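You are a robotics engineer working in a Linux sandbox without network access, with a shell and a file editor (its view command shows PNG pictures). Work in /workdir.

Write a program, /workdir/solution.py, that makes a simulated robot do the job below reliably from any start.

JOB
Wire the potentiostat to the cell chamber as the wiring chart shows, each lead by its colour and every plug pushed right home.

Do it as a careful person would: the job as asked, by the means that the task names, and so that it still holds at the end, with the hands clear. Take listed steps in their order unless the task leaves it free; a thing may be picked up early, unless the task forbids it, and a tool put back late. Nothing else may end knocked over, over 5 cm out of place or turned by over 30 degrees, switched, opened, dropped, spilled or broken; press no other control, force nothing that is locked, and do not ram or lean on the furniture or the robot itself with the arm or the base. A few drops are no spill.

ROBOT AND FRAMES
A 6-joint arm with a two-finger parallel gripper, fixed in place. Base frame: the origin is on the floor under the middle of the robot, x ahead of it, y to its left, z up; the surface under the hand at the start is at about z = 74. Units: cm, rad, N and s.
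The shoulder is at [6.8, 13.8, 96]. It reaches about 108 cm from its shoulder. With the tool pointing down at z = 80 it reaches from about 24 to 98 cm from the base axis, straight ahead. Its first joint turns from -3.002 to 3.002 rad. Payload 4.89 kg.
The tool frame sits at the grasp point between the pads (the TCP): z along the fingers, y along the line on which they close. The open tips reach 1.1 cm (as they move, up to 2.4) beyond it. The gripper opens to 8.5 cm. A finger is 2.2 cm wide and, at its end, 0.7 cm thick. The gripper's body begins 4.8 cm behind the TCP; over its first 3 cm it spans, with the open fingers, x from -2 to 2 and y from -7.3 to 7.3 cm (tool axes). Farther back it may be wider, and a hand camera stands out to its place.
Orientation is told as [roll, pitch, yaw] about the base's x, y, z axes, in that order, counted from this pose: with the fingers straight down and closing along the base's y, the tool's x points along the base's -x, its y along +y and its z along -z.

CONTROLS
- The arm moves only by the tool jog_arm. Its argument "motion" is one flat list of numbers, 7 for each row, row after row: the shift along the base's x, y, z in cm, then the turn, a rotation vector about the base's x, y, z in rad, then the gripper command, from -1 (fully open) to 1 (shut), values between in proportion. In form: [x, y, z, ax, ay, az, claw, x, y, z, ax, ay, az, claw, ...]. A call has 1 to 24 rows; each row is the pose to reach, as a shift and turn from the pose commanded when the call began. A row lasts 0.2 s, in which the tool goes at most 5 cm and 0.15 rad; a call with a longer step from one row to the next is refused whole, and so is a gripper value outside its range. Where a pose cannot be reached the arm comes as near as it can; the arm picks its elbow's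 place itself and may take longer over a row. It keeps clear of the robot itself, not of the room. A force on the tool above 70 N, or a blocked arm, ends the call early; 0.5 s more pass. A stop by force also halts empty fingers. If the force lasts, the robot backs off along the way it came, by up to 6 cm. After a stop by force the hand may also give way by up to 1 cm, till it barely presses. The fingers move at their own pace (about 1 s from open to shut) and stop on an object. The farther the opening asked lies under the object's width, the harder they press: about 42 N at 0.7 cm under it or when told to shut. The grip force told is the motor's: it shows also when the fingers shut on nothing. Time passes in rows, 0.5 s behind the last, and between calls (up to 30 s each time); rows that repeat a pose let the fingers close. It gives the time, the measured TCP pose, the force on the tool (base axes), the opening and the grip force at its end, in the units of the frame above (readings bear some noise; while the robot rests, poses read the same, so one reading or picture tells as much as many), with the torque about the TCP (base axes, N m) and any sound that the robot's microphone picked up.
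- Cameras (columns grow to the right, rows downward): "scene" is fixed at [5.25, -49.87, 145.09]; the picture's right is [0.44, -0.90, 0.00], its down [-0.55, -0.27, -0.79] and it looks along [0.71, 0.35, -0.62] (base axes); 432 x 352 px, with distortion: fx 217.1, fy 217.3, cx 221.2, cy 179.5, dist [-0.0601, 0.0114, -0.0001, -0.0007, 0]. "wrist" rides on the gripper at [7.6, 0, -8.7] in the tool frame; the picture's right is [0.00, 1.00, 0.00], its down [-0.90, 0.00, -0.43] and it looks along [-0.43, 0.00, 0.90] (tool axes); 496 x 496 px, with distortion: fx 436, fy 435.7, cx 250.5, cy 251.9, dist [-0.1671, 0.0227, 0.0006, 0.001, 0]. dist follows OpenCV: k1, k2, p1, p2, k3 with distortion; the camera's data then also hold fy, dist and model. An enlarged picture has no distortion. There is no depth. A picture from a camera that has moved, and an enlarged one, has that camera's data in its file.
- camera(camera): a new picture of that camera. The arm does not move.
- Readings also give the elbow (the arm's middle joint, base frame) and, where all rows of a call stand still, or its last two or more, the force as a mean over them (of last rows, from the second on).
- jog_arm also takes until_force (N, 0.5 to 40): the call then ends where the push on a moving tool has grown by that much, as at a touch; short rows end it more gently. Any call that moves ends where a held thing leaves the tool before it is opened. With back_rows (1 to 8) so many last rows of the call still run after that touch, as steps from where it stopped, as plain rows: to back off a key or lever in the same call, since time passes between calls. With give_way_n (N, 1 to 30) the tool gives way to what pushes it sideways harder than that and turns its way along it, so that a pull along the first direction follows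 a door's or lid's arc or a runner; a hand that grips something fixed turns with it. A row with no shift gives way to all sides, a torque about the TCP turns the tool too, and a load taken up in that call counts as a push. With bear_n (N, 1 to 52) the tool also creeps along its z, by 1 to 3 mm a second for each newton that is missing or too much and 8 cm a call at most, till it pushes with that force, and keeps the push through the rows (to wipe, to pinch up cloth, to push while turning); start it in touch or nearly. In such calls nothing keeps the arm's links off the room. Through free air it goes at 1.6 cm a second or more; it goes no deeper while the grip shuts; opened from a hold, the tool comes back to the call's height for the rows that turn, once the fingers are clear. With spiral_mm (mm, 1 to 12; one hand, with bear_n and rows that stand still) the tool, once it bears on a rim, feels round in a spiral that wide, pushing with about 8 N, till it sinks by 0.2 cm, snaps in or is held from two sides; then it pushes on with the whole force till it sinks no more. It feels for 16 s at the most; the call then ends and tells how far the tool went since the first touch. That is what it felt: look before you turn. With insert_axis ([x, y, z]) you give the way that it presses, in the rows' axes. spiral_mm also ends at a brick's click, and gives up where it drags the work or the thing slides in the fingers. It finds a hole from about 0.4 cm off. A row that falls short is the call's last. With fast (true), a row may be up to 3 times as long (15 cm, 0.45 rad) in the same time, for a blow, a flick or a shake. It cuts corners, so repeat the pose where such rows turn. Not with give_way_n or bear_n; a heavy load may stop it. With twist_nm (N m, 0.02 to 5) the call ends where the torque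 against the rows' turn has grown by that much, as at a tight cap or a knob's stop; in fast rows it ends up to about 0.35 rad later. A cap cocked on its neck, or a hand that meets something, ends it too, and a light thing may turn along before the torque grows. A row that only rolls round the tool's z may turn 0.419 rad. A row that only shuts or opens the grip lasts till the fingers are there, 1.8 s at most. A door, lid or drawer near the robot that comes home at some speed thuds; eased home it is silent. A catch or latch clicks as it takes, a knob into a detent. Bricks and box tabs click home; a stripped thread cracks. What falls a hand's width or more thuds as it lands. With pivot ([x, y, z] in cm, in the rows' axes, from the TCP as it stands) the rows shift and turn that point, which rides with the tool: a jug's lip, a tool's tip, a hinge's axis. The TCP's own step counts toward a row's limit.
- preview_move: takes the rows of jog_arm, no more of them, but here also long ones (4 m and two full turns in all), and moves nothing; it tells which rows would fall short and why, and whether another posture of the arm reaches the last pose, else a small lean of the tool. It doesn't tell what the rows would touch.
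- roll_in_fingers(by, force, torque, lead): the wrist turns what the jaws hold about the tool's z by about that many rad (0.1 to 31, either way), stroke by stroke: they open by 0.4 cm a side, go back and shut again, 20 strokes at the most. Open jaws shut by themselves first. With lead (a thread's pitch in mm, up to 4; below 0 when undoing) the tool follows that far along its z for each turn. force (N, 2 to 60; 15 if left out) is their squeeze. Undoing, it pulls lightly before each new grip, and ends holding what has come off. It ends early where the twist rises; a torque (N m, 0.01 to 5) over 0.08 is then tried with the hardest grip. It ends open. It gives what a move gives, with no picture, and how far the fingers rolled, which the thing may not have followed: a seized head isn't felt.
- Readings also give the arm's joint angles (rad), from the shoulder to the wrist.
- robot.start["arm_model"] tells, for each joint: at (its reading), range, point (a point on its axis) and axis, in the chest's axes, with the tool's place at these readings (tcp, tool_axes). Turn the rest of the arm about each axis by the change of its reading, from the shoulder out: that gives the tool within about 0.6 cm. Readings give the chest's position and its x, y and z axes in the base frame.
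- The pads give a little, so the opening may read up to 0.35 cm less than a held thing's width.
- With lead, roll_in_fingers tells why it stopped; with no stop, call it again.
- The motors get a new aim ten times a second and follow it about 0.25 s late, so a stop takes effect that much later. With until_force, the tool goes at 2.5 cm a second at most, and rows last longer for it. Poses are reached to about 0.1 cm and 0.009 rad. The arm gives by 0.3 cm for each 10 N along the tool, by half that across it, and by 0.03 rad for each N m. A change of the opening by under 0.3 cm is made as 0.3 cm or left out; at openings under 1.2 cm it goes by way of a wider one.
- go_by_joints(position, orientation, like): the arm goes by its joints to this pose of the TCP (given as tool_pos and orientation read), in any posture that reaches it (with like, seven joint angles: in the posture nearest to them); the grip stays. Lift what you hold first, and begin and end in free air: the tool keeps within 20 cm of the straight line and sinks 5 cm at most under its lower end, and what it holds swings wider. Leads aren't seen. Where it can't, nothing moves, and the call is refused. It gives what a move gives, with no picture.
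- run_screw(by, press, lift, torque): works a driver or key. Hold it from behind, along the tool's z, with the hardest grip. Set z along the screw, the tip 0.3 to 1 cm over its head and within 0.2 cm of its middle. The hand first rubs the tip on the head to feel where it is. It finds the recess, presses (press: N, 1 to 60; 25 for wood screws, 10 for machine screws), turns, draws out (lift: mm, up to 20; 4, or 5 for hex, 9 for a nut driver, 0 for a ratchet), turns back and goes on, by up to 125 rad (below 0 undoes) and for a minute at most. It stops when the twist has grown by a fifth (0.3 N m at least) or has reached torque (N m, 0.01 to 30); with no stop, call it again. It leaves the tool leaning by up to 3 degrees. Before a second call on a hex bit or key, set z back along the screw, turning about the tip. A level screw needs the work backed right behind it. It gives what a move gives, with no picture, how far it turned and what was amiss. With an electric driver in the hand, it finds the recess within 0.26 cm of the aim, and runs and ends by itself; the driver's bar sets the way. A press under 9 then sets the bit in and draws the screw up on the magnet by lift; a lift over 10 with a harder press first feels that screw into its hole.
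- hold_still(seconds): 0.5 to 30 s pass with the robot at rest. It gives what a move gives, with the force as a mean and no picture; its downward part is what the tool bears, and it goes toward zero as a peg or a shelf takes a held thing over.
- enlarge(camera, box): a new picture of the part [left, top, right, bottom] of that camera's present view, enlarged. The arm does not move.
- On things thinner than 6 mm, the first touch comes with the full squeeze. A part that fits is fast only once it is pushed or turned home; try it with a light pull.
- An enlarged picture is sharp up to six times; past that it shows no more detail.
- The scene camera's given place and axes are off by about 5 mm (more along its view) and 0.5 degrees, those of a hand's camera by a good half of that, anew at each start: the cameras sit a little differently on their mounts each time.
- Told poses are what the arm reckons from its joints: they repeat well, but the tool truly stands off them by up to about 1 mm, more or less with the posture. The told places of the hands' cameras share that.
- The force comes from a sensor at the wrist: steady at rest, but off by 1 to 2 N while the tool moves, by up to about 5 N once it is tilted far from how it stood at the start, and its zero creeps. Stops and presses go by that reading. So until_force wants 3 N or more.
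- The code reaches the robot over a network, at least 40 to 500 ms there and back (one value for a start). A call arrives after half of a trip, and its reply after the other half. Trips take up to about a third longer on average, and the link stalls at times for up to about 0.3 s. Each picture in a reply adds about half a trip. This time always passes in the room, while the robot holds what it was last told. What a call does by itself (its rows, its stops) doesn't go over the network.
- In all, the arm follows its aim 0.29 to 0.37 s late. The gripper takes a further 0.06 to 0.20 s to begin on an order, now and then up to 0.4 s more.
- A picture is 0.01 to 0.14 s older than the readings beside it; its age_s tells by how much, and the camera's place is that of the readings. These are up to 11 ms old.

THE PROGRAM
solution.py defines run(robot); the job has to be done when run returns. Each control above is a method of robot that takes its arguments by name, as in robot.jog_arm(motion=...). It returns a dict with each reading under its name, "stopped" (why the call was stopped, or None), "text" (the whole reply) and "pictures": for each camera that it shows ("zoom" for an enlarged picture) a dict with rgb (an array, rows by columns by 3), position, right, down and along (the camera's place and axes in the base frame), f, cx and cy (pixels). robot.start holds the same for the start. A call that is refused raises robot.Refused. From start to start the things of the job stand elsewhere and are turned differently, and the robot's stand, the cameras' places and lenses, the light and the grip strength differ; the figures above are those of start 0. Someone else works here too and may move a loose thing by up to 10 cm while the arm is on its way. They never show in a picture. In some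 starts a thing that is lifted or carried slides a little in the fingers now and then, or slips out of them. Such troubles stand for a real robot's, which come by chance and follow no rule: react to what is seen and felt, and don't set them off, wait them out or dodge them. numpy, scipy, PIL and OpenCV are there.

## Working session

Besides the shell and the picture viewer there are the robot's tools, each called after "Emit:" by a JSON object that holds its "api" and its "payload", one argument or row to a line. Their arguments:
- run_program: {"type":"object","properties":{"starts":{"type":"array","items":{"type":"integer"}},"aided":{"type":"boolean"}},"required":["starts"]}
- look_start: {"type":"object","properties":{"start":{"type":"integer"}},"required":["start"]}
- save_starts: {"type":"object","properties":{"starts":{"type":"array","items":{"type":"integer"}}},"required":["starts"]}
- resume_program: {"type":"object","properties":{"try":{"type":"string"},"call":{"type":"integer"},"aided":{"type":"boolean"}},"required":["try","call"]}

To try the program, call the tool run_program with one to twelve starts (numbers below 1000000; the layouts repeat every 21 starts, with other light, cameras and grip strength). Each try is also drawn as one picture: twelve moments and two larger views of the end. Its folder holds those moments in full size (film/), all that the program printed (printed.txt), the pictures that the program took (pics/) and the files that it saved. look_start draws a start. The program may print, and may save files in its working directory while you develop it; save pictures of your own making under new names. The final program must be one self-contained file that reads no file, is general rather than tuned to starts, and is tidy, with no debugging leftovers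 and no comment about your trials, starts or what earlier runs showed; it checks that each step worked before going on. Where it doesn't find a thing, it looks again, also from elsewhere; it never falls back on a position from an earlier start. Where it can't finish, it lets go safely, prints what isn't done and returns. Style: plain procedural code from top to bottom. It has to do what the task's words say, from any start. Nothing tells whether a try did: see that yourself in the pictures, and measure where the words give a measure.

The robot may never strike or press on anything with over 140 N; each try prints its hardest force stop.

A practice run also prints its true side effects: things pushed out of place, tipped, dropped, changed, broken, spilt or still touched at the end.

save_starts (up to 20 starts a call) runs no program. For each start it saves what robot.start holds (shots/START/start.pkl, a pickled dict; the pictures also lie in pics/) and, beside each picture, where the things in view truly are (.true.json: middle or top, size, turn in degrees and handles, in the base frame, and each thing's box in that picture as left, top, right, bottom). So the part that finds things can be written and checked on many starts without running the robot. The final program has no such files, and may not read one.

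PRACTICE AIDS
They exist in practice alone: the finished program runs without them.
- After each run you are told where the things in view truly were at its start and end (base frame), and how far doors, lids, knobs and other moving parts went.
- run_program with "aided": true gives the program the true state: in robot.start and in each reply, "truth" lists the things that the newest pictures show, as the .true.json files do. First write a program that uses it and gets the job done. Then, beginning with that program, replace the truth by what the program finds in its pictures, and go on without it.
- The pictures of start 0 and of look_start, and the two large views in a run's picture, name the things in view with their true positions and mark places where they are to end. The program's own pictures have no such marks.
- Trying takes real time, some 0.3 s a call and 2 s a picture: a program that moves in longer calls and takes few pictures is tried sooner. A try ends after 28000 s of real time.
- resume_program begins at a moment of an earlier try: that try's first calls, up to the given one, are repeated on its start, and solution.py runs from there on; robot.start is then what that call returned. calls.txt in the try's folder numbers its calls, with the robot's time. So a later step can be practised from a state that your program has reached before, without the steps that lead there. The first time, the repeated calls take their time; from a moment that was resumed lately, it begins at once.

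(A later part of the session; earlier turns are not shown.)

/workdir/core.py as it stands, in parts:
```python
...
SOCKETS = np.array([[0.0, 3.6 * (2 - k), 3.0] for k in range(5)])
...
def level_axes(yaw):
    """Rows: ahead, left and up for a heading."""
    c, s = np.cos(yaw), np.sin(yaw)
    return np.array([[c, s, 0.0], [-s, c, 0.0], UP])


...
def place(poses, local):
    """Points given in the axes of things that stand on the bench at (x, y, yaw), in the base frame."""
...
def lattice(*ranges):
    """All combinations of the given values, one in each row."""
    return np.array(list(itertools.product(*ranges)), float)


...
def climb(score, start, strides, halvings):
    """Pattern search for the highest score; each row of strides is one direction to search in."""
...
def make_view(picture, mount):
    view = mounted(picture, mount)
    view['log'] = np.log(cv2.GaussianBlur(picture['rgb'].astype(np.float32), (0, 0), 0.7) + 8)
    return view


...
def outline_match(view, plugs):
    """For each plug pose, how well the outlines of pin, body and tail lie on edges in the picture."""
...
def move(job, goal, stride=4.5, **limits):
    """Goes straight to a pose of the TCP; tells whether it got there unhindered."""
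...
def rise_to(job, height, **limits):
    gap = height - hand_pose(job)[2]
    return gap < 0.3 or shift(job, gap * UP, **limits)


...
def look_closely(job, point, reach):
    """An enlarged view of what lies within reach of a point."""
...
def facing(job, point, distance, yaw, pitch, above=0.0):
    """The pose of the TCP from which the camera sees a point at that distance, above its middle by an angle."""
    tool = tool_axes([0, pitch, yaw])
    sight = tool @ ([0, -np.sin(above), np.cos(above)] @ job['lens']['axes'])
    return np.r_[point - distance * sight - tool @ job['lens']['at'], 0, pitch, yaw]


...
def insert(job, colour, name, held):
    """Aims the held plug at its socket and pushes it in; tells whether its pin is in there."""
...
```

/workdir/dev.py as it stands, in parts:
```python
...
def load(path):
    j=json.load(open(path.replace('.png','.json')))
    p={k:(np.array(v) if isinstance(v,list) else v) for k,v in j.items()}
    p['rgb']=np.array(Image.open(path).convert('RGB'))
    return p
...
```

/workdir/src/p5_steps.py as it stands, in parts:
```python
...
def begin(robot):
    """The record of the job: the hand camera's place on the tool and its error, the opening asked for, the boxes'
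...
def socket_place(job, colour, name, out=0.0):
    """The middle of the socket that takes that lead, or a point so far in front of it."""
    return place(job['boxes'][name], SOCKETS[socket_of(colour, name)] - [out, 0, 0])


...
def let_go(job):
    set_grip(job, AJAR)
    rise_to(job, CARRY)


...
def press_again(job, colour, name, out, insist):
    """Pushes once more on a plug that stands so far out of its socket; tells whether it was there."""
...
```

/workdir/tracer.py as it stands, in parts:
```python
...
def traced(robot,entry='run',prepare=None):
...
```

View /workdir/runs/027_start101/film.png

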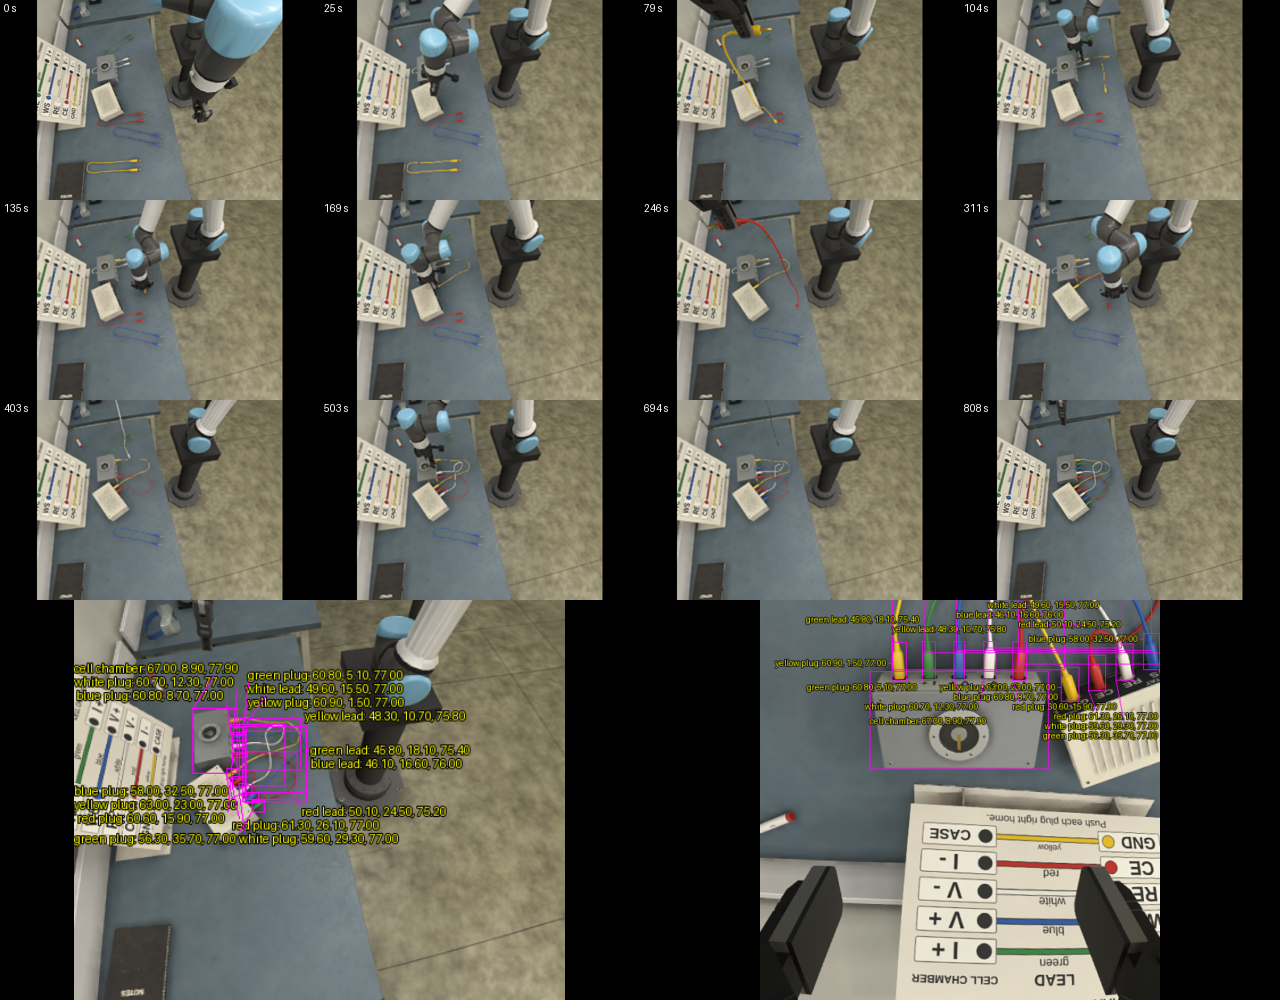

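View /workdir/runs/027_start123/film.png

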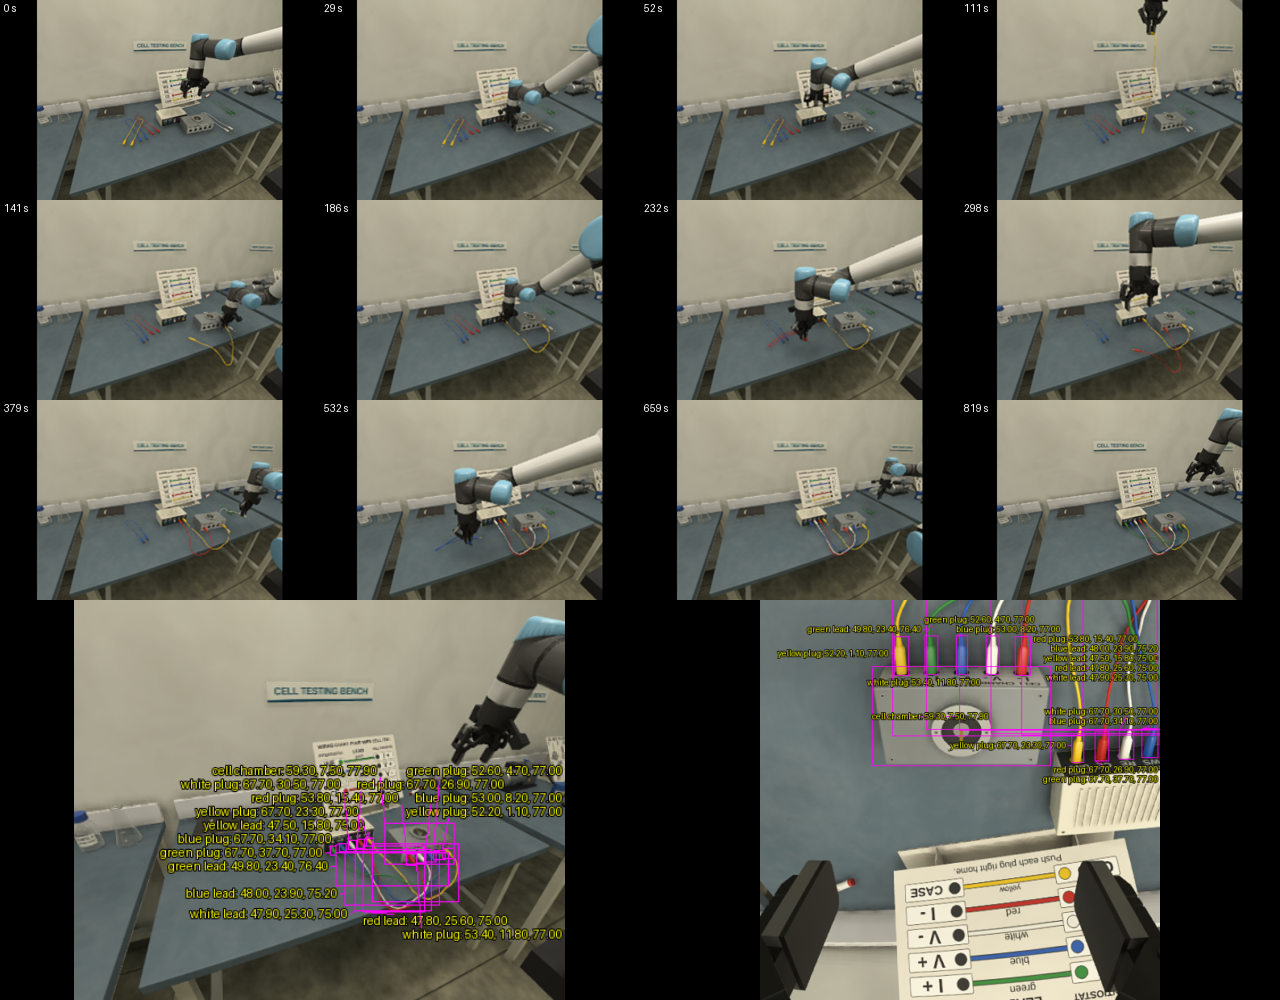

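```bash
cd /workdir && cat > tmp/check27.py <<'EOF'
import numpy as np
# chamber: red, white, blue, green, yellow (I-, V-, V+, I+, CASE); potentiostat: green, blue, white, red, yellow
R={
101:([(60.6,15.9),(60.7,12.3),(60.8,8.7),(60.8,5.1),(60.9,1.5)],(67.0,8.9),[(56.3,35.7),(58.0,32.5),(59.6,29.3),(61.3,26.1),(63.0,23.0)],None),
123:([(53.8,15.4),(53.4,11.8),(53.0,8.2),(52.6,4.7),(52.2,1.1)],(59.3,7.5),[(67.7,37.7),(67.7,34.1),(67.7,30.5),(67.7,26.9),(67.7,23.3)],None),
110:([(62.6,6.1),(61.4,2.7),(60.1,-.7),(59.0,-4.1),(57.7,-7.4)],(66.1,-2.8),[(63.9,27.7),(64.1,24.1),(64.4,20.5),(64.6,16.9),(64.8,13.3)],(71.1,20.9)),
113:([(59.1,.8),(58.8,-2.8),(58.5,-6.4),(58.3,-10.0),(58.0,-13.6)],(64.8,-6.9),[None,(63.9,22.5),(63.2,19.0),(62.5,15.4),(61.7,11.9)],None),
94:([(62.0,4.0),(61.1,.6),(60.2,-2.9),(59.3,-6.4),(58.5,-9.9)],(66.3,-4.5),[None,(56.7,21.3),(58.2,18.0),(59.8,14.8),(61.3,11.5)],None),
120:([(55.6,4.9),(54.1,1.7),(52.5,-1.6),(51.0,-4.8),(49.5,-8.1)],(58.2,-4.3),[(59.7,26.6),(60.0,23.0),(60.3,19.4),(60.7,15.8),(61.0,12.2)],(67.1,20.1)),
105:([(63.6,.7),(63.1,-2.8),(62.6,-6.4),(62.2,-10.0),(61.7,-13.6)],(68.9,-7.2),[None,(66.4,19.9),(66.7,16.3),(67.0,12.7),(67.3,9.2)],(73.4,16.9)),
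106:([(66.8,10.7),(66.2,7.2),(65.7,3.6),(65.1,.1),(64.5,-3.5)],(71.9,2.6),[(62.0,32.6),(62.9,29.2),(63.8,25.7),(64.7,22.2),(65.6,18.7)],None),
107:([(61.3,10.5),(60.2,7.1),(59.2,3.6),(58.1,.2),(57.0,-3.2)],(65.2,1.7),[None,(62.0,29.4),(62.3,25.8),(62.8,22.3),(63.1,18.7)],(69.2,26.6)),
112:([(67.7,4.7),(67.7,1.1),(67.7,-2.5),(67.7,-6.1),(67.7,-9.7)],(74.0,-2.5),[(69.7,26.3),(69.9,22.7),(70.0,19.1),(70.1,15.5),(70.2,11.9)],(76.8,19.3)),
118:([(61.8,10.0),(61.4,6.4),(60.9,2.9),(60.4,-.7),(59.9,-4.3)],(67.1,2.0),[(61.1,32.2),(60.9,28.6),(60.7,25.0),(60.6,21.4),(60.4,17.8)],(67.5,24.6)),
119:([(59.7,1.1),(59.7,-2.5),(59.6,-6.1),(59.6,-9.7),(59.5,-13.3)],(65.9,-6.1),[(59.4,24.0),(59.8,20.4),(60.2,16.8),(60.5,13.3),(60.9,9.7)],(66.9,17.5)),
}
for s,(c,cm,p,pm) in R.items():
    line=str(s)
    for P,m,half in((c,cm,5.5),(p,pm,6.0)):
        k=[i for i,x in enumerate(P) if x]; X=np.array([P[i] for i in k]); t=np.array([3.6*(2-i) for i in k])
        d,o=np.polyfit(t,X,1); d/=np.linalg.norm(d); n=np.array([d[1],-d[0]])
        if m is None: line+='  | line dev %.2f (%d plugs, box not listed)'%(np.abs((X-o)@n).max(),len(k))
        else: line+='  | out '+' '.join('%+.2f'%v for v in (np.array(m)-X)@n-half-0.8)+' side %.2f'%np.abs((X-m)@d-t).max()
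    print(line)
EOF
python3 tmp/check27.py; for s in 113 94 105 107; do ls runs/027_start$s/pics | tail -8 | tr '\n' ' '; echo; done
```

```text
101  | out -0.04 -0.07 -0.10 -0.03 -0.06 side 0.08  | line dev 0.04 (5 plugs, box not listed)
123  | out +0.05 +0.04 +0.04 +0.05 +0.04 side 0.07  | line dev 0.00 (5 plugs, box not listed)
110  | out +0.01 -0.01 +0.06 -0.06 +0.04 side 0.06  | out -0.05 -0.02 -0.09 -0.06 -0.03 side 0.05
113  | out -0.04 -0.01 +0.02 -0.05 -0.02 side 0.05  | line dev 0.05 (4 plugs, box not listed)
94  | out -0.05 -0.01 +0.01 +0.02 -0.06 side 0.07  | line dev 0.04 (4 plugs, box not listed)
120  | out -0.03 -0.03 +0.01 +0.00 -0.05 side 0.08  | out -0.02 +0.01 +0.04 -0.03 -0.00 side 0.11
105  | out -0.02 +0.02 +0.05 -0.02 +0.01 side 0.08  | out -0.08 -0.07 -0.07 -0.08 side 0.05
106  | out +0.02 +0.06 -0.02 +0.02 +0.04 side 0.05  | line dev 0.01 (5 plugs, box not listed)
107  | out +0.04 +0.08 -0.01 +0.03 +0.07 side 0.08  | out +0.06 +0.15 +0.02 +0.10 side 0.06
112  | out +0.00 +0.00 -0.00 -0.00 -0.00 side 0.00  | out +0.06 -0.02 +0.00 +0.02 +0.04 side 0.03
118  | out +0.02 -0.06 -0.04 -0.02 -0.00 side 0.07  | out -0.05 -0.02 +0.01 -0.06 -0.03 side 0.09
119  | out -0.00 -0.05 -0.00 -0.05 -0.00 side 0.09  | out -0.01 -0.04 -0.06 -0.00 -0.03 side 0.08
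363_wrist.json 363_wrist.png 364_zoom.json 364_zoom.png 366_wrist.json 366_wrist.png 367_zoom.json 367_zoom.png 
362_wrist.json 362_wrist.png 363_zoom.json 363_zoom.png 365_wrist.json 365_wrist.png 366_zoom.json 366_zoom.png 
382_wrist.json 382_wrist.png 383_zoom.json 383_zoom.png 386_wrist.json 386_wrist.png 387_zoom.json 387_zoom.png 
423_wrist.json 423_wrist.png 424_zoom.json 424_zoom.png 426_wrist.json 426_wrist.png 427_zoom.json 427_zoom.png 
```

```bash
cd /workdir && python3 - <<'EOF'
from PIL import Image, ImageDraw
items=[(113,364),(94,363),(105,383),(107,424)]
W=760
sheet=Image.new('RGB',(2*W,2*W//2+260))
H=(2*W//2+260)//2
for k,(s,n) in enumerate(items):
    im=Image.open(f'runs/027_start{s}/pics/{n}_zoom.png').convert('RGB'); w,h=im.size
    im=im.resize((W,W),Image.LANCZOS).crop((0,W//2-H//2+30,W,W//2+H//2+30))
    ImageDraw.Draw(im).text((6,6),f'start {s}',fill=(255,255,0))
    sheet.paste(im,((k%2)*W,(k//2)*H))
sheet.save('tmp/last27.png'); print(w,h)
EOF
```

```text
496 496
```

View /workdir/tmp/last27.png

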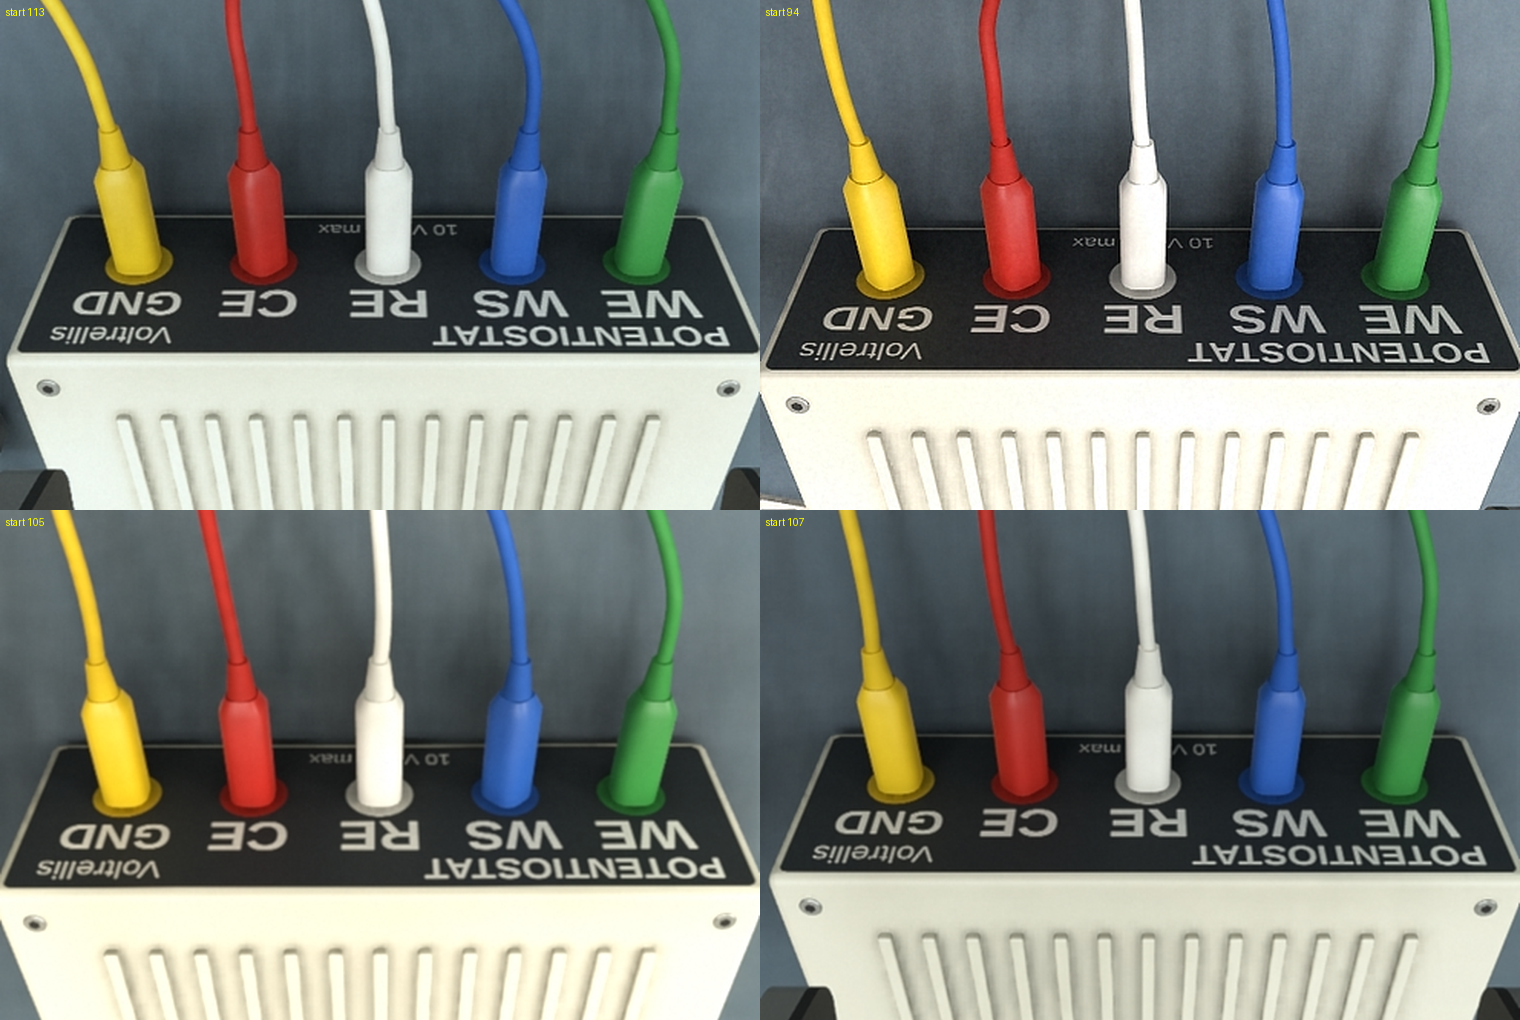

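```bash
cd /workdir && cat > tmp/seat27.py <<'EOF'
import sys,glob,json,numpy as np
sys.path.insert(0,'/workdir')
import core
from PIL import Image
def view(f):
    j=json.load(open(f.replace('.png','.json'))); j['rgb']=np.array(Image.open(f).convert('RGB'))
    return core.make_view(j,np.zeros(6))
ends={101:((59.64,29.3),28),123:((67.7,30.5),0),110:((64.4,20.5),3.7),113:((63.2,19.0),-11.5),94:((58.2,18.0),26),120:((60.3,19.4),5.3),105:((66.7,16.3),5),106:((63.8,25.7),14.5),107:((62.35,25.8),6),112:((70,19.1),2),118:((60.7,25),-3),119:((60.2,16.8),6)}
cham={101:((60.8,8.7),1),123:((53,8.2),-6),110:((60.1,-.7),-20),113:((58.5,-6.4),-4.5),94:((60.2,-2.9),-14),120:((52.5,-1.6),-25),105:((62.6,-6.4),-7.4),106:((65.7,3.6),-9),107:((59.2,3.6),-17.4),112:((67.7,-2.5),0),118:((60.9,2.9),-7.6),119:((59.6,-6.1),-1)}
for s in ends:
    zs=sorted(glob.glob(f'runs/027_start{s}/pics/*_zoom.png'))
    line=f'{s:4d}'
    for f,(p,yaw) in ((zs[-2],ends[s]),(zs[-1],cham[s])):
        v=view(f); yaw=np.radians(yaw); pose=np.r_[np.array(p)+0.8*core.level_axes(yaw)[0,:2],yaw]
        def sc(P):
            return sum(core.outline_match(v,np.c_[core.place(P,core.SOCKETS[k]),P[:,2],np.zeros(len(P))]) for k in range(5))
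        G=pose+core.lattice(np.arange(-.8,.81,.1),np.arange(-.8,.81,.1),(-.01,0,.01))
        pose,m=core.climb(sc,G[np.argmax(sc(G))],np.diag([.05,.05,.005]),4)
        outs=np.arange(-.3,.4,.01); r=[]
        for k in range(5):
            P=np.array([[*core.place(pose,core.SOCKETS[k]-[o,0,0]),pose[2],0] for o in outs])
            q=core.outline_match(v,P); w=np.exp((q-q.max())/0.004); r.append((w@outs)/w.sum())
        line+='  | %.2f '%(m/5)+' '.join('%+.2f'%x for x in r)
    print(line)
EOF
python3 tmp/seat27.py
python3 - <<'EOF'
from PIL import Image
a=Image.open('/workdir/runs/027_start107/pics/424_zoom.png').convert('RGB').crop((130,170,370,310)).resize((1440,840),Image.LANCZOS); a.save('/workdir/tmp/w107.png')
EOF
```

```text
 101  | 0.70 -0.06 +0.03 -0.02 +0.04 +0.10  | 0.62 -0.03 -0.07 -0.04 +0.08 +0.25
 123  | 0.69 -0.07 +0.06 -0.01 +0.04 +0.06  | 0.60 +0.09 -0.01 -0.03 +0.00 +0.06
 110  | 0.65 -0.06 +0.19 +0.08 -0.03 +0.11  | 0.57 +0.03 -0.00 -0.01 +0.13 -0.05
 113  | 0.71 -0.04 -0.13 -0.02 +0.08 -0.01  | 0.60 -0.06 -0.01 -0.01 +0.02 +0.10
  94  | 0.64 -0.14 +0.12 +0.08 -0.01 +0.12  | 0.53 -0.02 -0.03 -0.15 -0.06 -0.27
 120  | 0.61 -0.24 -0.28 +0.16 +0.02 -0.27  | 0.46 -0.28 +0.00 -0.10 +0.24 -0.00
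 105  | 0.58 -0.09 -0.04 +0.29 -0.16 -0.28  | 0.51 -0.02 +0.00 -0.13 -0.00 -0.29
 106  | 0.70 -0.23 -0.04 +0.05 -0.15 +0.00  | 0.58 -0.05 +0.02 +0.00 +0.03 -0.01
 107  | 0.70 -0.09 -0.10 +0.03 +0.03 -0.07  | 0.58 -0.08 -0.00 -0.01 +0.04 +0.12
 112  | 0.72 +0.03 -0.04 +0.05 -0.14 +0.03  | 0.62 -0.04 +0.00 -0.02 +0.01 +0.11
 118  | 0.70 -0.24 +0.01 +0.08 -0.14 +0.06  | 0.58 -0.06 +0.00 +0.00 +0.04 +0.13
 119  | 0.67 -0.06 +0.05 +0.15 -0.04 +0.02  | 0.55 -0.19 -0.00 -0.03 +0.01 +0.07
```

View /workdir/tmp/w107.png

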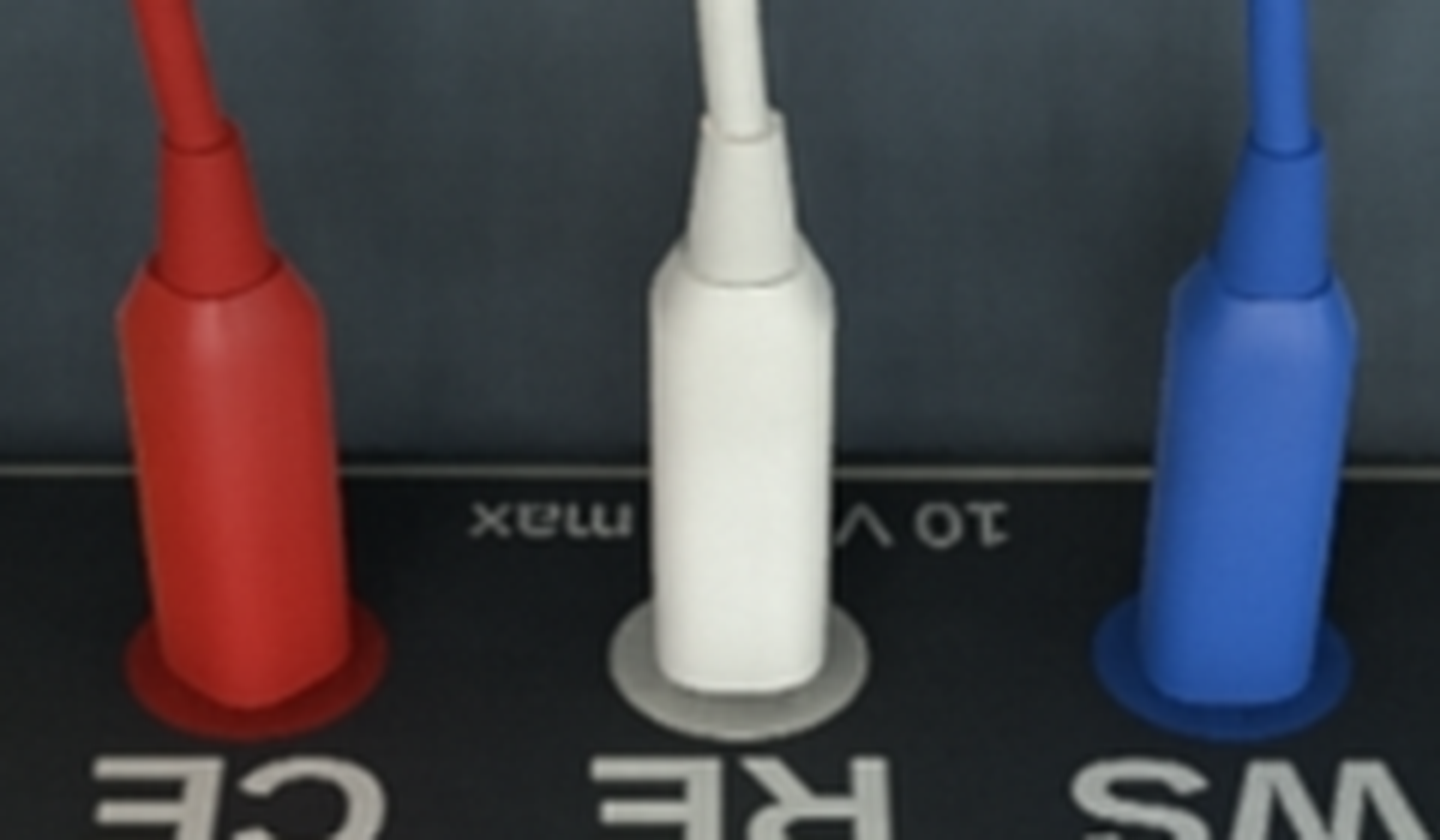

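```bash
cd /workdir && awk '{printf "%s:%s:%s ", $1,$2,substr($4,1,3)} END{print ""}' runs/027_start107/calls.txt | fold -w 200; cat mont.py; cat tracer.py; cat devsol.py
```

```text
1:2.5:jog 2:2.6:cam 3:4.8:jog 4:4.8:cam 5:6.8:jog 6:6.9:cam 7:8.9:jog 8:8.9:cam 9:15.6:jog 10:15.6:enl 11:18.1:jog 12:18.2:enl 13:20.0:jog 14:20.1:enl 15:22.3:jog 16:22.4:enl 17:24.9:jog 18:24.9:enl 1
9:26.8:jog 20:26.8:enl 21:31.4:jog 22:31.5:cam 23:31.8:enl 24:37.7:jog 25:38.9:jog 26:39.0:enl 27:40.2:jog 28:40.2:enl 29:42.1:jog 30:46.2:jog 31:47.6:jog 32:49.1:jog 33:56.6:jog 34:72.7:jog 35:76.5:j
og 36:81.2:jog 37:82.8:jog 38:82.8:cam 39:84.4:jog 40:85.6:jog 41:88.9:jog 42:92.4:jog 43:94.3:jog 44:94.4:cam 45:96.6:jog 46:99.9:jog 47:100.0:enl 48:103.1:jog 49:104.0:jog 50:109.0:jog 51:109.9:jog 
52:112.6:jog 53:113.7:jog 54:114.8:jog 55:116.8:jog 56:116.9:cam 57:117.4:enl 58:119.4:jog 59:123.1:jog 60:124.5:jog 61:125.4:jog 62:127.9:jog 63:129.7:jog 64:130.9:jog 65:133.5:jog 66:133.6:cam 67:13
3.9:enl 68:136.6:jog 69:136.6:enl 70:137.8:jog 71:137.8:enl 72:139.6:jog 73:143.7:jog 74:145.0:jog 75:146.6:jog 76:150.5:jog 77:155.0:jog 78:157.0:jog 79:157.0:cam 80:159.1:jog 81:162.4:jog 82:162.5:e
nl 83:165.6:jog 84:166.5:jog 85:171.5:jog 86:172.4:jog 87:175.2:jog 88:176.7:jog 89:177.9:jog 90:180.4:jog 91:180.5:cam 92:180.8:enl 93:185.8:jog 94:187.0:jog 95:187.1:enl 96:188.2:jog 97:188.3:enl 98
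:190.1:jog 99:194.3:jog 100:195.6:jog 101:197.1:jog 102:203.2:jog 103:219.8:jog 104:222.1:jog 105:226.8:jog 106:228.4:jog 107:228.4:cam 108:230.0:jog 109:231.2:jog 110:234.9:jog 111:238.2:jog 112:240.
2:jog 113:240.2:cam 114:242.5:jog 115:245.9:jog 116:245.9:enl 117:249.0:jog 118:249.9:jog 119:255.1:jog 120:256.0:jog 121:258.7:jog 122:260.9:jog 123:262.0:jog 124:264.8:jog 125:264.9:cam 126:265.2:en
l 127:268.5:jog 128:268.6:enl 129:269.7:jog 130:269.8:enl 131:271.5:jog 132:275.6:jog 133:277.2:jog 134:278.7:jog 135:282.7:jog 136:291.3:jog 137:293.3:jog 138:293.4:cam 139:295.4:jog 140:298.7:jog 14
1:298.8:enl 142:302.0:jog 143:302.9:jog 144:307.7:jog 145:308.6:jog 146:311.5:jog 147:313.3:jog 148:314.4:jog 149:317.1:jog 150:317.2:cam 151:317.5:enl 152:322.6:jog 153:324.5:jog 154:324.6:enl 155:32
5.8:jog 156:325.8:enl 157:327.7:jog 158:331.8:jog 159:333.4:jog 160:334.9:jog 161:341.8:jog 162:358.4:jog 163:361.0:jog 164:365.7:jog 165:367.9:jog 166:367.9:cam 167:369.5:jog 168:370.6:jog 169:374.8:
jog 170:377.9:jog 171:379.6:jog 172:379.7:cam 173:381.8:jog 174:385.1:jog 175:385.2:enl 176:388.8:jog 177:389.7:jog 178:394.8:jog 179:395.8:jog 180:398.4:jog 181:400.1:jog 182:401.2:jog 183:404.2:jog 
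184:404.2:cam 185:404.5:enl 186:408.1:jog 187:408.1:enl 188:409.3:jog 189:409.4:enl 190:411.3:jog 191:415.4:jog 192:416.7:jog 193:418.2:jog 194:422.1:jog 195:428.7:jog 196:430.4:jog 197:430.5:cam 198:
432.6:jog 199:435.9:jog 200:436.0:enl 201:439.2:jog 202:440.1:jog 203:444.9:jog 204:445.9:jog 205:448.6:jog 206:450.4:jog 207:451.5:jog 208:454.6:jog 209:454.7:cam 210:455.0:enl 211:459.9:jog 212:461.
9:jog 213:461.9:enl 214:463.1:jog 215:463.2:enl 216:465.0:jog 217:469.2:jog 218:470.7:jog 219:472.2:jog 220:479.7:jog 221:496.2:jog 222:498.9:jog 223:503.7:jog 224:506.0:jog 225:506.1:cam 226:507.5:jo
g 227:508.7:jog 228:512.4:jog 229:515.7:jog 230:517.7:jog 231:517.8:cam 232:519.9:jog 233:523.2:jog 234:523.3:enl 235:526.5:jog 236:527.5:jog 237:532.3:jog 238:533.2:jog 239:536.0:jog 240:537.3:jog 24
1:538.4:jog 242:539.8:jog 243:539.8:cam 244:540.2:enl 245:541.7:jog 246:545.6:jog 247:546.9:jog 248:547.8:jog 249:550.8:jog 250:552.9:jog 251:554.1:jog 252:556.8:jog 253:556.9:cam 254:557.2:enl 255:56
0.3:jog 256:560.4:enl 257:561.6:jog 258:561.7:enl 259:563.4:jog 260:567.5:jog 261:568.8:jog 262:570.4:jog 263:574.2:jog 264:579.4:jog 265:581.4:jog 266:581.5:cam 267:583.6:jog 268:586.9:jog 269:587.0:
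enl 270:590.4:jog 271:591.3:jog 272:596.2:jog 273:597.1:jog 274:600.0:jog 275:601.8:jog 276:602.9:jog 277:606.4:jog 278:606.5:cam 279:606.9:enl 280:611.3:jog 281:611.4:enl 282:612.5:jog 283:612.6:enl 
284:614.5:jog 285:618.8:jog 286:619.8:jog 287:621.1:jog 288:625.0:jog 289:625.1:cam 290:625.4:enl 291:630.0:jog 292:630.1:enl 293:631.2:jog 294:631.3:enl 295:633.2:jog 296:637.5:jog 297:638.4:jog 298:
639.7:jog 299:643.9:jog 300:643.9:cam 301:644.2:enl 302:645.6:jog 303:645.7:cam 304:647.7:jog 305:647.8:cam 306:650.0:jog 307:655.1:jog 308:656.4:jog 309:661.2:jog 310:662.9:jog 311:668.2:jog 312:668.
3:cam 313:675.6:jog 314:679.1:jog 315:680.4:jog 316:681.8:jog 317:684.9:jog 318:685.0:cam 319:685.3:enl 320:685.6:enl 321:689.1:jog 322:689.2:enl 323:690.4:jog 324:690.5:enl 325:692.2:jog 326:696.4:jo
g 327:697.7:jog 328:699.2:jog 329:704.8:jog 330:721.3:jog 331:723.6:jog 332:726.9:jog 333:727.0:cam 334:728.6:jog 335:729.8:jog 336:734.5:jog 337:737.3:jog 338:739.2:jog 339:739.3:cam 340:741.4:jog 34
1:744.7:jog 342:744.8:enl 343:748.0:jog 344:748.9:jog 345:754.1:jog 346:755.0:jog 347:757.8:jog 348:759.3:jog 349:760.6:jog 350:763.6:jog 351:763.6:cam 352:764.0:enl 353:767.3:jog 354:767.4:enl 355:76
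8.6:jog 356:768.6:enl 357:770.4:jog 358:774.5:jog 359:775.9:jog 360:777.4:jog 361:781.2:jog 362:785.6:jog 363:787.5:jog 364:787.6:cam 365:789.8:jog 366:793.1:jog 367:793.2:enl 368:796.3:jog 369:797.2:
jog 370:802.2:jog 371:803.2:jog 372:805.9:jog 373:807.5:jog 374:808.6:jog 375:810.5:jog 376:810.6:cam 377:810.9:enl 378:812.8:jog 379:812.9:cam 380:813.3:enl 381:815.4:jog 
import sys
from PIL import Image, ImageDraw
def mont(files,out,cols=3,scale=1.0,labels=None):
    ims=[Image.open(f).convert('RGB') if isinstance(f,str) else Image.fromarray(f) for f in files]
    w=int(max(i.width for i in ims)*scale);h=int(max(i.height for i in ims)*scale)
    rows=(len(ims)+cols-1)//cols
    M=Image.new('RGB',(w*min(cols,len(ims)),h*rows))
    d=ImageDraw.Draw(M)
    for k,i in enumerate(ims):
        if scale!=1: i=i.resize((int(i.width*scale),int(i.height*scale)),Image.LANCZOS)
        M.paste(i,((k%cols)*w,(k//cols)*h))
        t=labels[k] if labels else (files[k].split('/')[-1] if isinstance(files[k],str) else str(k))
        d.text(((k%cols)*w+3,(k//cols)*h+3),t,fill=(255,255,0))
    M.save(out)
if __name__=='__main__':
    mont(sys.argv[4:],sys.argv[1],int(sys.argv[2]),float(sys.argv[3]))
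"""dev only: traces core's steps into log.txt / trace.pkl"""
import numpy as np, pickle, time, traceback, importlib.util, shutil
def fmt(v,d=0):
        if 'robot' in v: return 'job'
        if 'log' in v: return 'view#%s'%v.get('n')
        if 'grid' in v: return 'plan'
        return '{'+', '.join(f'{k}:{fmt(x)}' for k,x in v.items())+'}'
    if isinstance(v,np.ndarray): return str(np.round(v,3).tolist()) if v.size<=12 else f'array{v.shape}'
    if isinstance(v,(list,tuple)): return '['+', '.join(fmt(x) for x in v[:6])+(' ...' if len(v)>6 else '')+']'
    if isinstance(v,(float,np.floating)): return '%.3f'%v
    return str(v)
def slim(v):
        if 'robot' in v: return {k:slim(x) for k,x in v.items() if k not in('robot','now')}
        if 'grid' in v: return 'plan'
        return {k:slim(x) for k,x in v.items() if k not in('log','rgb')}
    if isinstance(v,(list,tuple)): return [slim(x) for x in v]
    if isinstance(v,set): return set(v)
    if isinstance(v,np.ndarray): return v.copy()
    return v
SKIP={'wrap','unit','level_axes','tool_axes','place','in_axes_of','pin_axis','lattice','bench_grid','climb','mounted','make_view','project','sample','hidden_by','contrast','socket_match','lettering','map_bench','read_plan','plug_match','middle_of','outline_match','hand_pose','wound','jog','move','shift','rise_to','set_grip','holds_plug','finish_view','look','look_closely','facing','socket_of','socket_place','is_seated','grip_pose','plug_in_hand','hold_of','aimed','spot_plugs','run','begin','front_of_boxes','arm_turn','within_hoist','slid','pin_depth','clutter','room_for_hand','vantage','pin_tip','carry','let_go','upright','wire_up','crowding','other_box'}
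def traced(robot,entry='run',prepare=None):
    shutil.copy('/workdir/core.py','core_used.py')
    spec=importlib.util.spec_from_file_location('core','/workdir/core.py'); core=importlib.util.module_from_spec(spec); spec.loader.exec_module(core)
    st={'n':0,'d':0,'truth':None}; f=open('log.txt','w',buffering=1); pk=open('trace.pkl','wb')
    def log(*a): print('  '*st['d']+' '.join(map(str,a)),file=f)
    class Proxy:
        start=robot.start; Refused=robot.Refused
        def __getattr__(self,name):
            def call(**kw):
                r=getattr(robot,name)(**kw); st['n']+=1
                if r.get('pictures'):
                    for p in r['pictures'].values(): p['n']=st['n']
                    st['truth']=r.get('truth'); log(f"#{st['n']} {name} {kw.get('camera')} {kw.get('box','')}")
                    pickle.dump(('pic',st['n'],st['truth']),pk)
                elif 'tool_pos' in r:
                    ex={k:fmt(v) for k,v in kw.items() if k!='motion'}
                    log(f"#{st['n']} t{r['clock']:.0f} {name if name!='jog_arm' else len(kw['motion'])//7} {ex or ''} {r['tool_pos']} {r['orientation']} F{r['force']} w{r['gripper_width']}",*(['STOP',str(r['stopped'])[:110]] if r['stopped'] else []),*(['HEARD',r['heard']] if r.get('heard') else []))
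                return r
            return call
    def hook(name,fn):
        def w(*a,**k):
            n0=st['n']; big=any(isinstance(x,dict) and 'robot' in x for x in a) and name not in('room_for_hand','plugs_near','push','best_plug')
            args=slim(a)
            if big: log('>',name,fmt(list(a[1:]))); st['d']+=1
            try: r=fn(*a,**k)
            finally:
                if big: st['d']-=1
            (name!='fit_plug') and log('<',name,'' if big else fmt([x for x in a if not(isinstance(x,dict) and 'robot' in x)])[:150],'=',fmt(r)[:400])
            pickle.dump(('call',name,n0,st['n'],args,slim(r)),pk); pk.flush()
            return r
        return w
    for name,fn in list(vars(core).items()):
        if callable(fn) and getattr(fn,'__module__',None)=='core' and name not in SKIP: setattr(core,name,hook(name,fn))
    core.print=lambda *a:(print(*a),log('PRINT',*a))
    try:
        if prepare: prepare(core,Proxy(),log)
        else: core.run(Proxy())
    except Exception:
        log(traceback.format_exc()); print(traceback.format_exc()[-600:])
import sys; sys.path.insert(0,'/workdir')
from tracer import traced
def run(robot): traced(robot)
```

```bash
cd /workdir && python3 - <<'EOF'
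import glob,os
from PIL import Image, ImageDraw
fs=sorted(glob.glob('runs/027_start107/pics/*_zoom.png'))
W=170; n=9
sheet=Image.new('RGB',(W*n,W*((len(fs)+n-1)//n)))
for k,f in enumerate(fs):
    im=Image.open(f).convert('RGB').resize((W,W)); ImageDraw.Draw(im).text((3,3),os.path.basename(f)[:3],fill=(255,255,0))
    sheet.paste(im,((k%n)*W,(k//n)*W))
sheet.save('tmp/z107.png'); print(len(fs))
EOF
```

```text
58
```

View /workdir/tmp/z107.png

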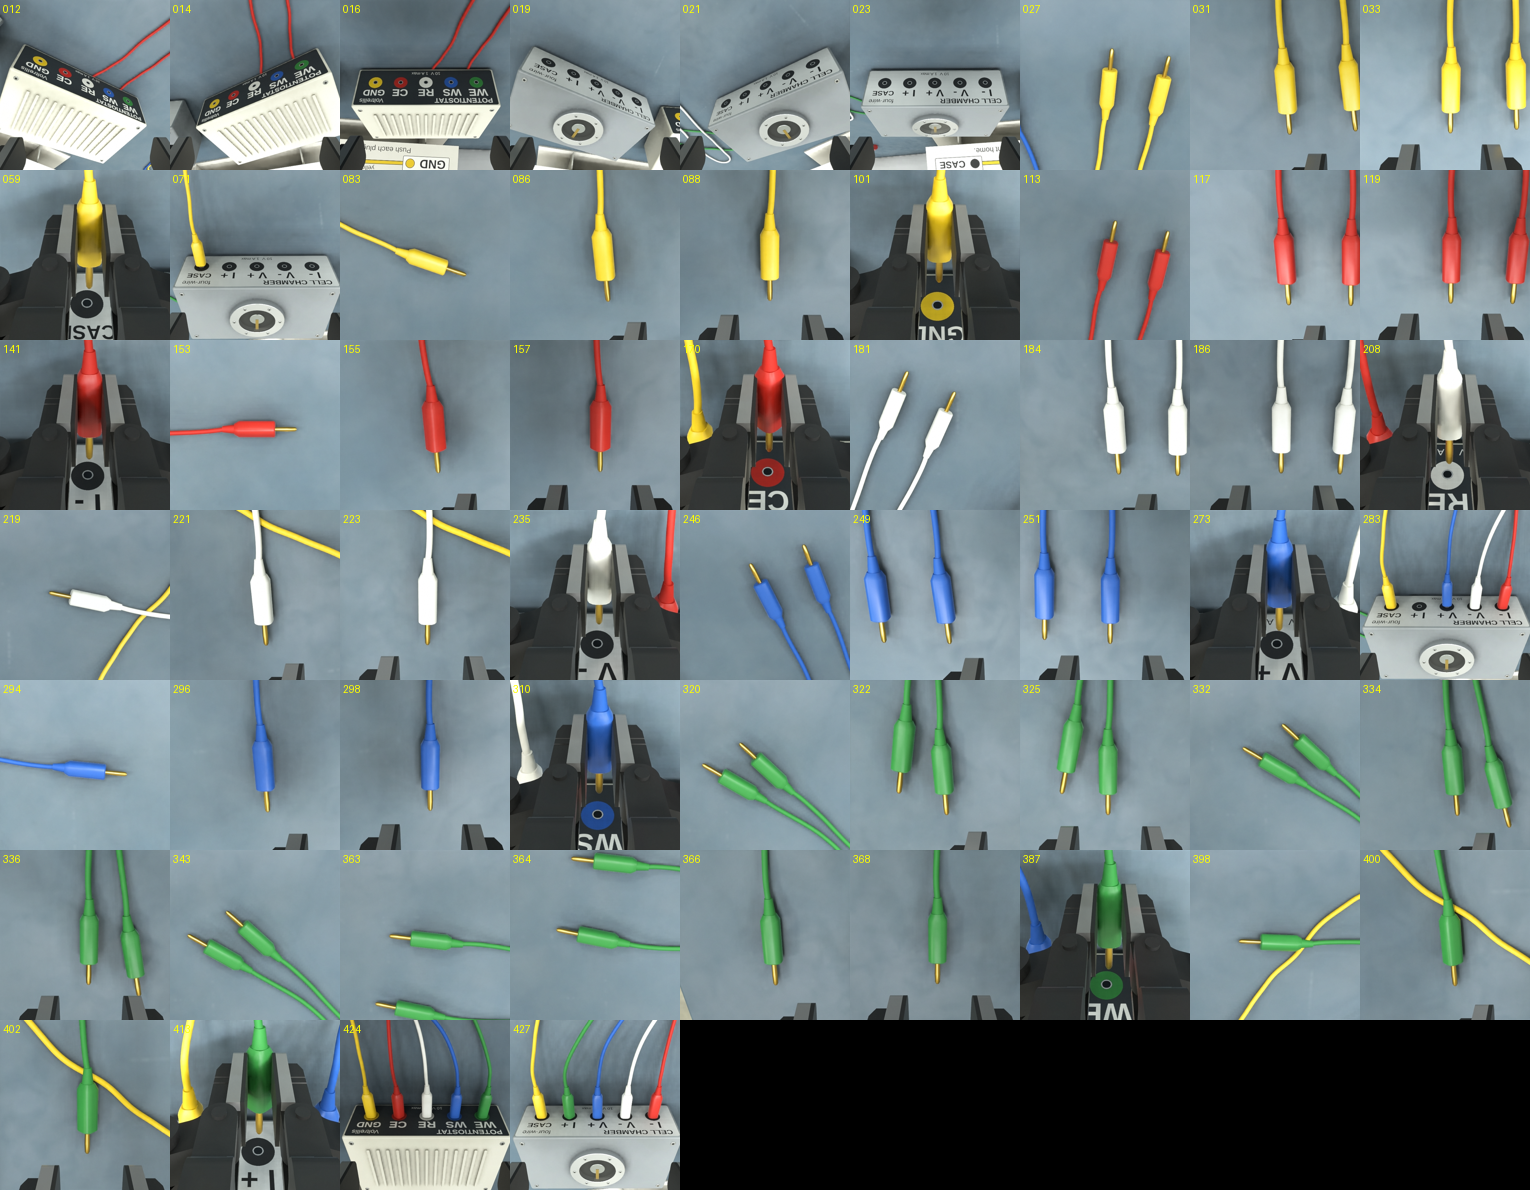

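```bash
cd /workdir && cp solution.py tmp/final_027.py && cat > solution.py <<'EOF'
import sys; sys.path.insert(0,'/workdir')
import numpy as np
from PIL import Image
from tracer import traced
def prep(core,robot,log):
    r=robot.camera(camera='wrist')
    class R:
        start=dict(robot.start,pictures=r['pictures'])
        def __getattr__(self,n): return getattr(robot,n)
    job=core.begin(R())
    yaw=np.radians(6.1)
    job['boxes']={'potentiostat':np.r_[np.array([69.17,26.6])-6*core.level_axes(yaw)[0,:2],yaw],'chamber':np.r_[59.95,3.35,-0.3]}
    def shot(tag):
        core.rise_to(job,core.CARRY); job['opening']=core.WIDE
        mid=core.socket_place(job,'white','potentiostat',2)
        core.move(job,core.facing(job,mid,20,yaw,0.1,0.1))
        v=core.look_closely(job,mid,5.5); Image.fromarray(v['rgb']).save(tag+'.png')
    shot('before')
    core.press_again(job,'white','potentiostat',0.1,False); core.let_go(job)
    shot('after')
    core.press_again(job,'white','potentiostat',0.1,True); core.let_go(job)
    shot('after2')
def run(robot): traced(robot,prepare=prep)
EOF
```

```text
(no output)
```

Emit:
{"api": "resume_program", "payload": {
  "try": "027_start107",
  "call": 381,
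  "aided": true
}}

```text
start 107: the program ran to its end; ended at 850 s after 23 calls; force stops 0; side effects: none; picture: runs/028_start107/film.png
truly, at the start (base frame, cm): yellow lead middle [67.6, 59.4, 74.2]; blue lead middle [68.7, 54.2, 74.4]; red lead middle [57.9, 30.8, 74.2]; red plug middle [43.4, 36.0, 74.6], turned -101.0 degrees; white lead middle [60.2, -17.6, 74.4]; white plug middle [47.2, -9.6, 74.6], turned -113.0 degrees; white plug middle [45.5, -13.4, 74.6], turned -113.0 degrees; green lead middle [60.4, -18.5, 74.3]; green plug middle [46.0, -23.7, 74.6], turned -62.0 degrees; green plug middle [48.0, -27.6, 74.6], turned -68.0 degrees; cell chamber middle [65.2, 1.8, 77.9], turned -107.0 degrees; potentiostat middle [69.2, 26.6, 77.6], turned -84.0 degrees; wiring chart middle [90.9, 14.4, 90.2], turned -95.0 degrees
truly, at the end (base frame, cm): yellow lead middle [46.2, 10.0, 74.9]; yellow plug middle [57.0, -3.2, 77.0], turned 73.0 degrees; yellow plug middle [63.1, 18.7, 77.0], turned 96.0 degrees; blue lead middle [48.7, 17.4, 76.3]; blue plug middle [62.0, 29.4, 77.0], turned 96.0 degrees; blue plug middle [59.2, 3.6, 77.0], turned 73.0 degrees; red lead middle [48.0, 18.3, 76.0]; red plug middle [62.8, 22.3, 77.0], turned -84.0 degrees; white lead middle [48.5, 17.8, 75.2]; white plug middle [62.4, 25.9, 77.0], turned 96.0 degrees; green lead middle [47.6, 18.0, 75.3]; green plug middle [61.6, 33.0, 77.0], turned 96.0 degrees; potentiostat middle [69.2, 26.6, 77.6], turned -84.0 degrees; cell chamber middle [65.2, 1.7, 77.9], turned -107.0 degrees; wiring chart middle [90.9, 14.4, 90.2], turned -95.0 degrees
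```

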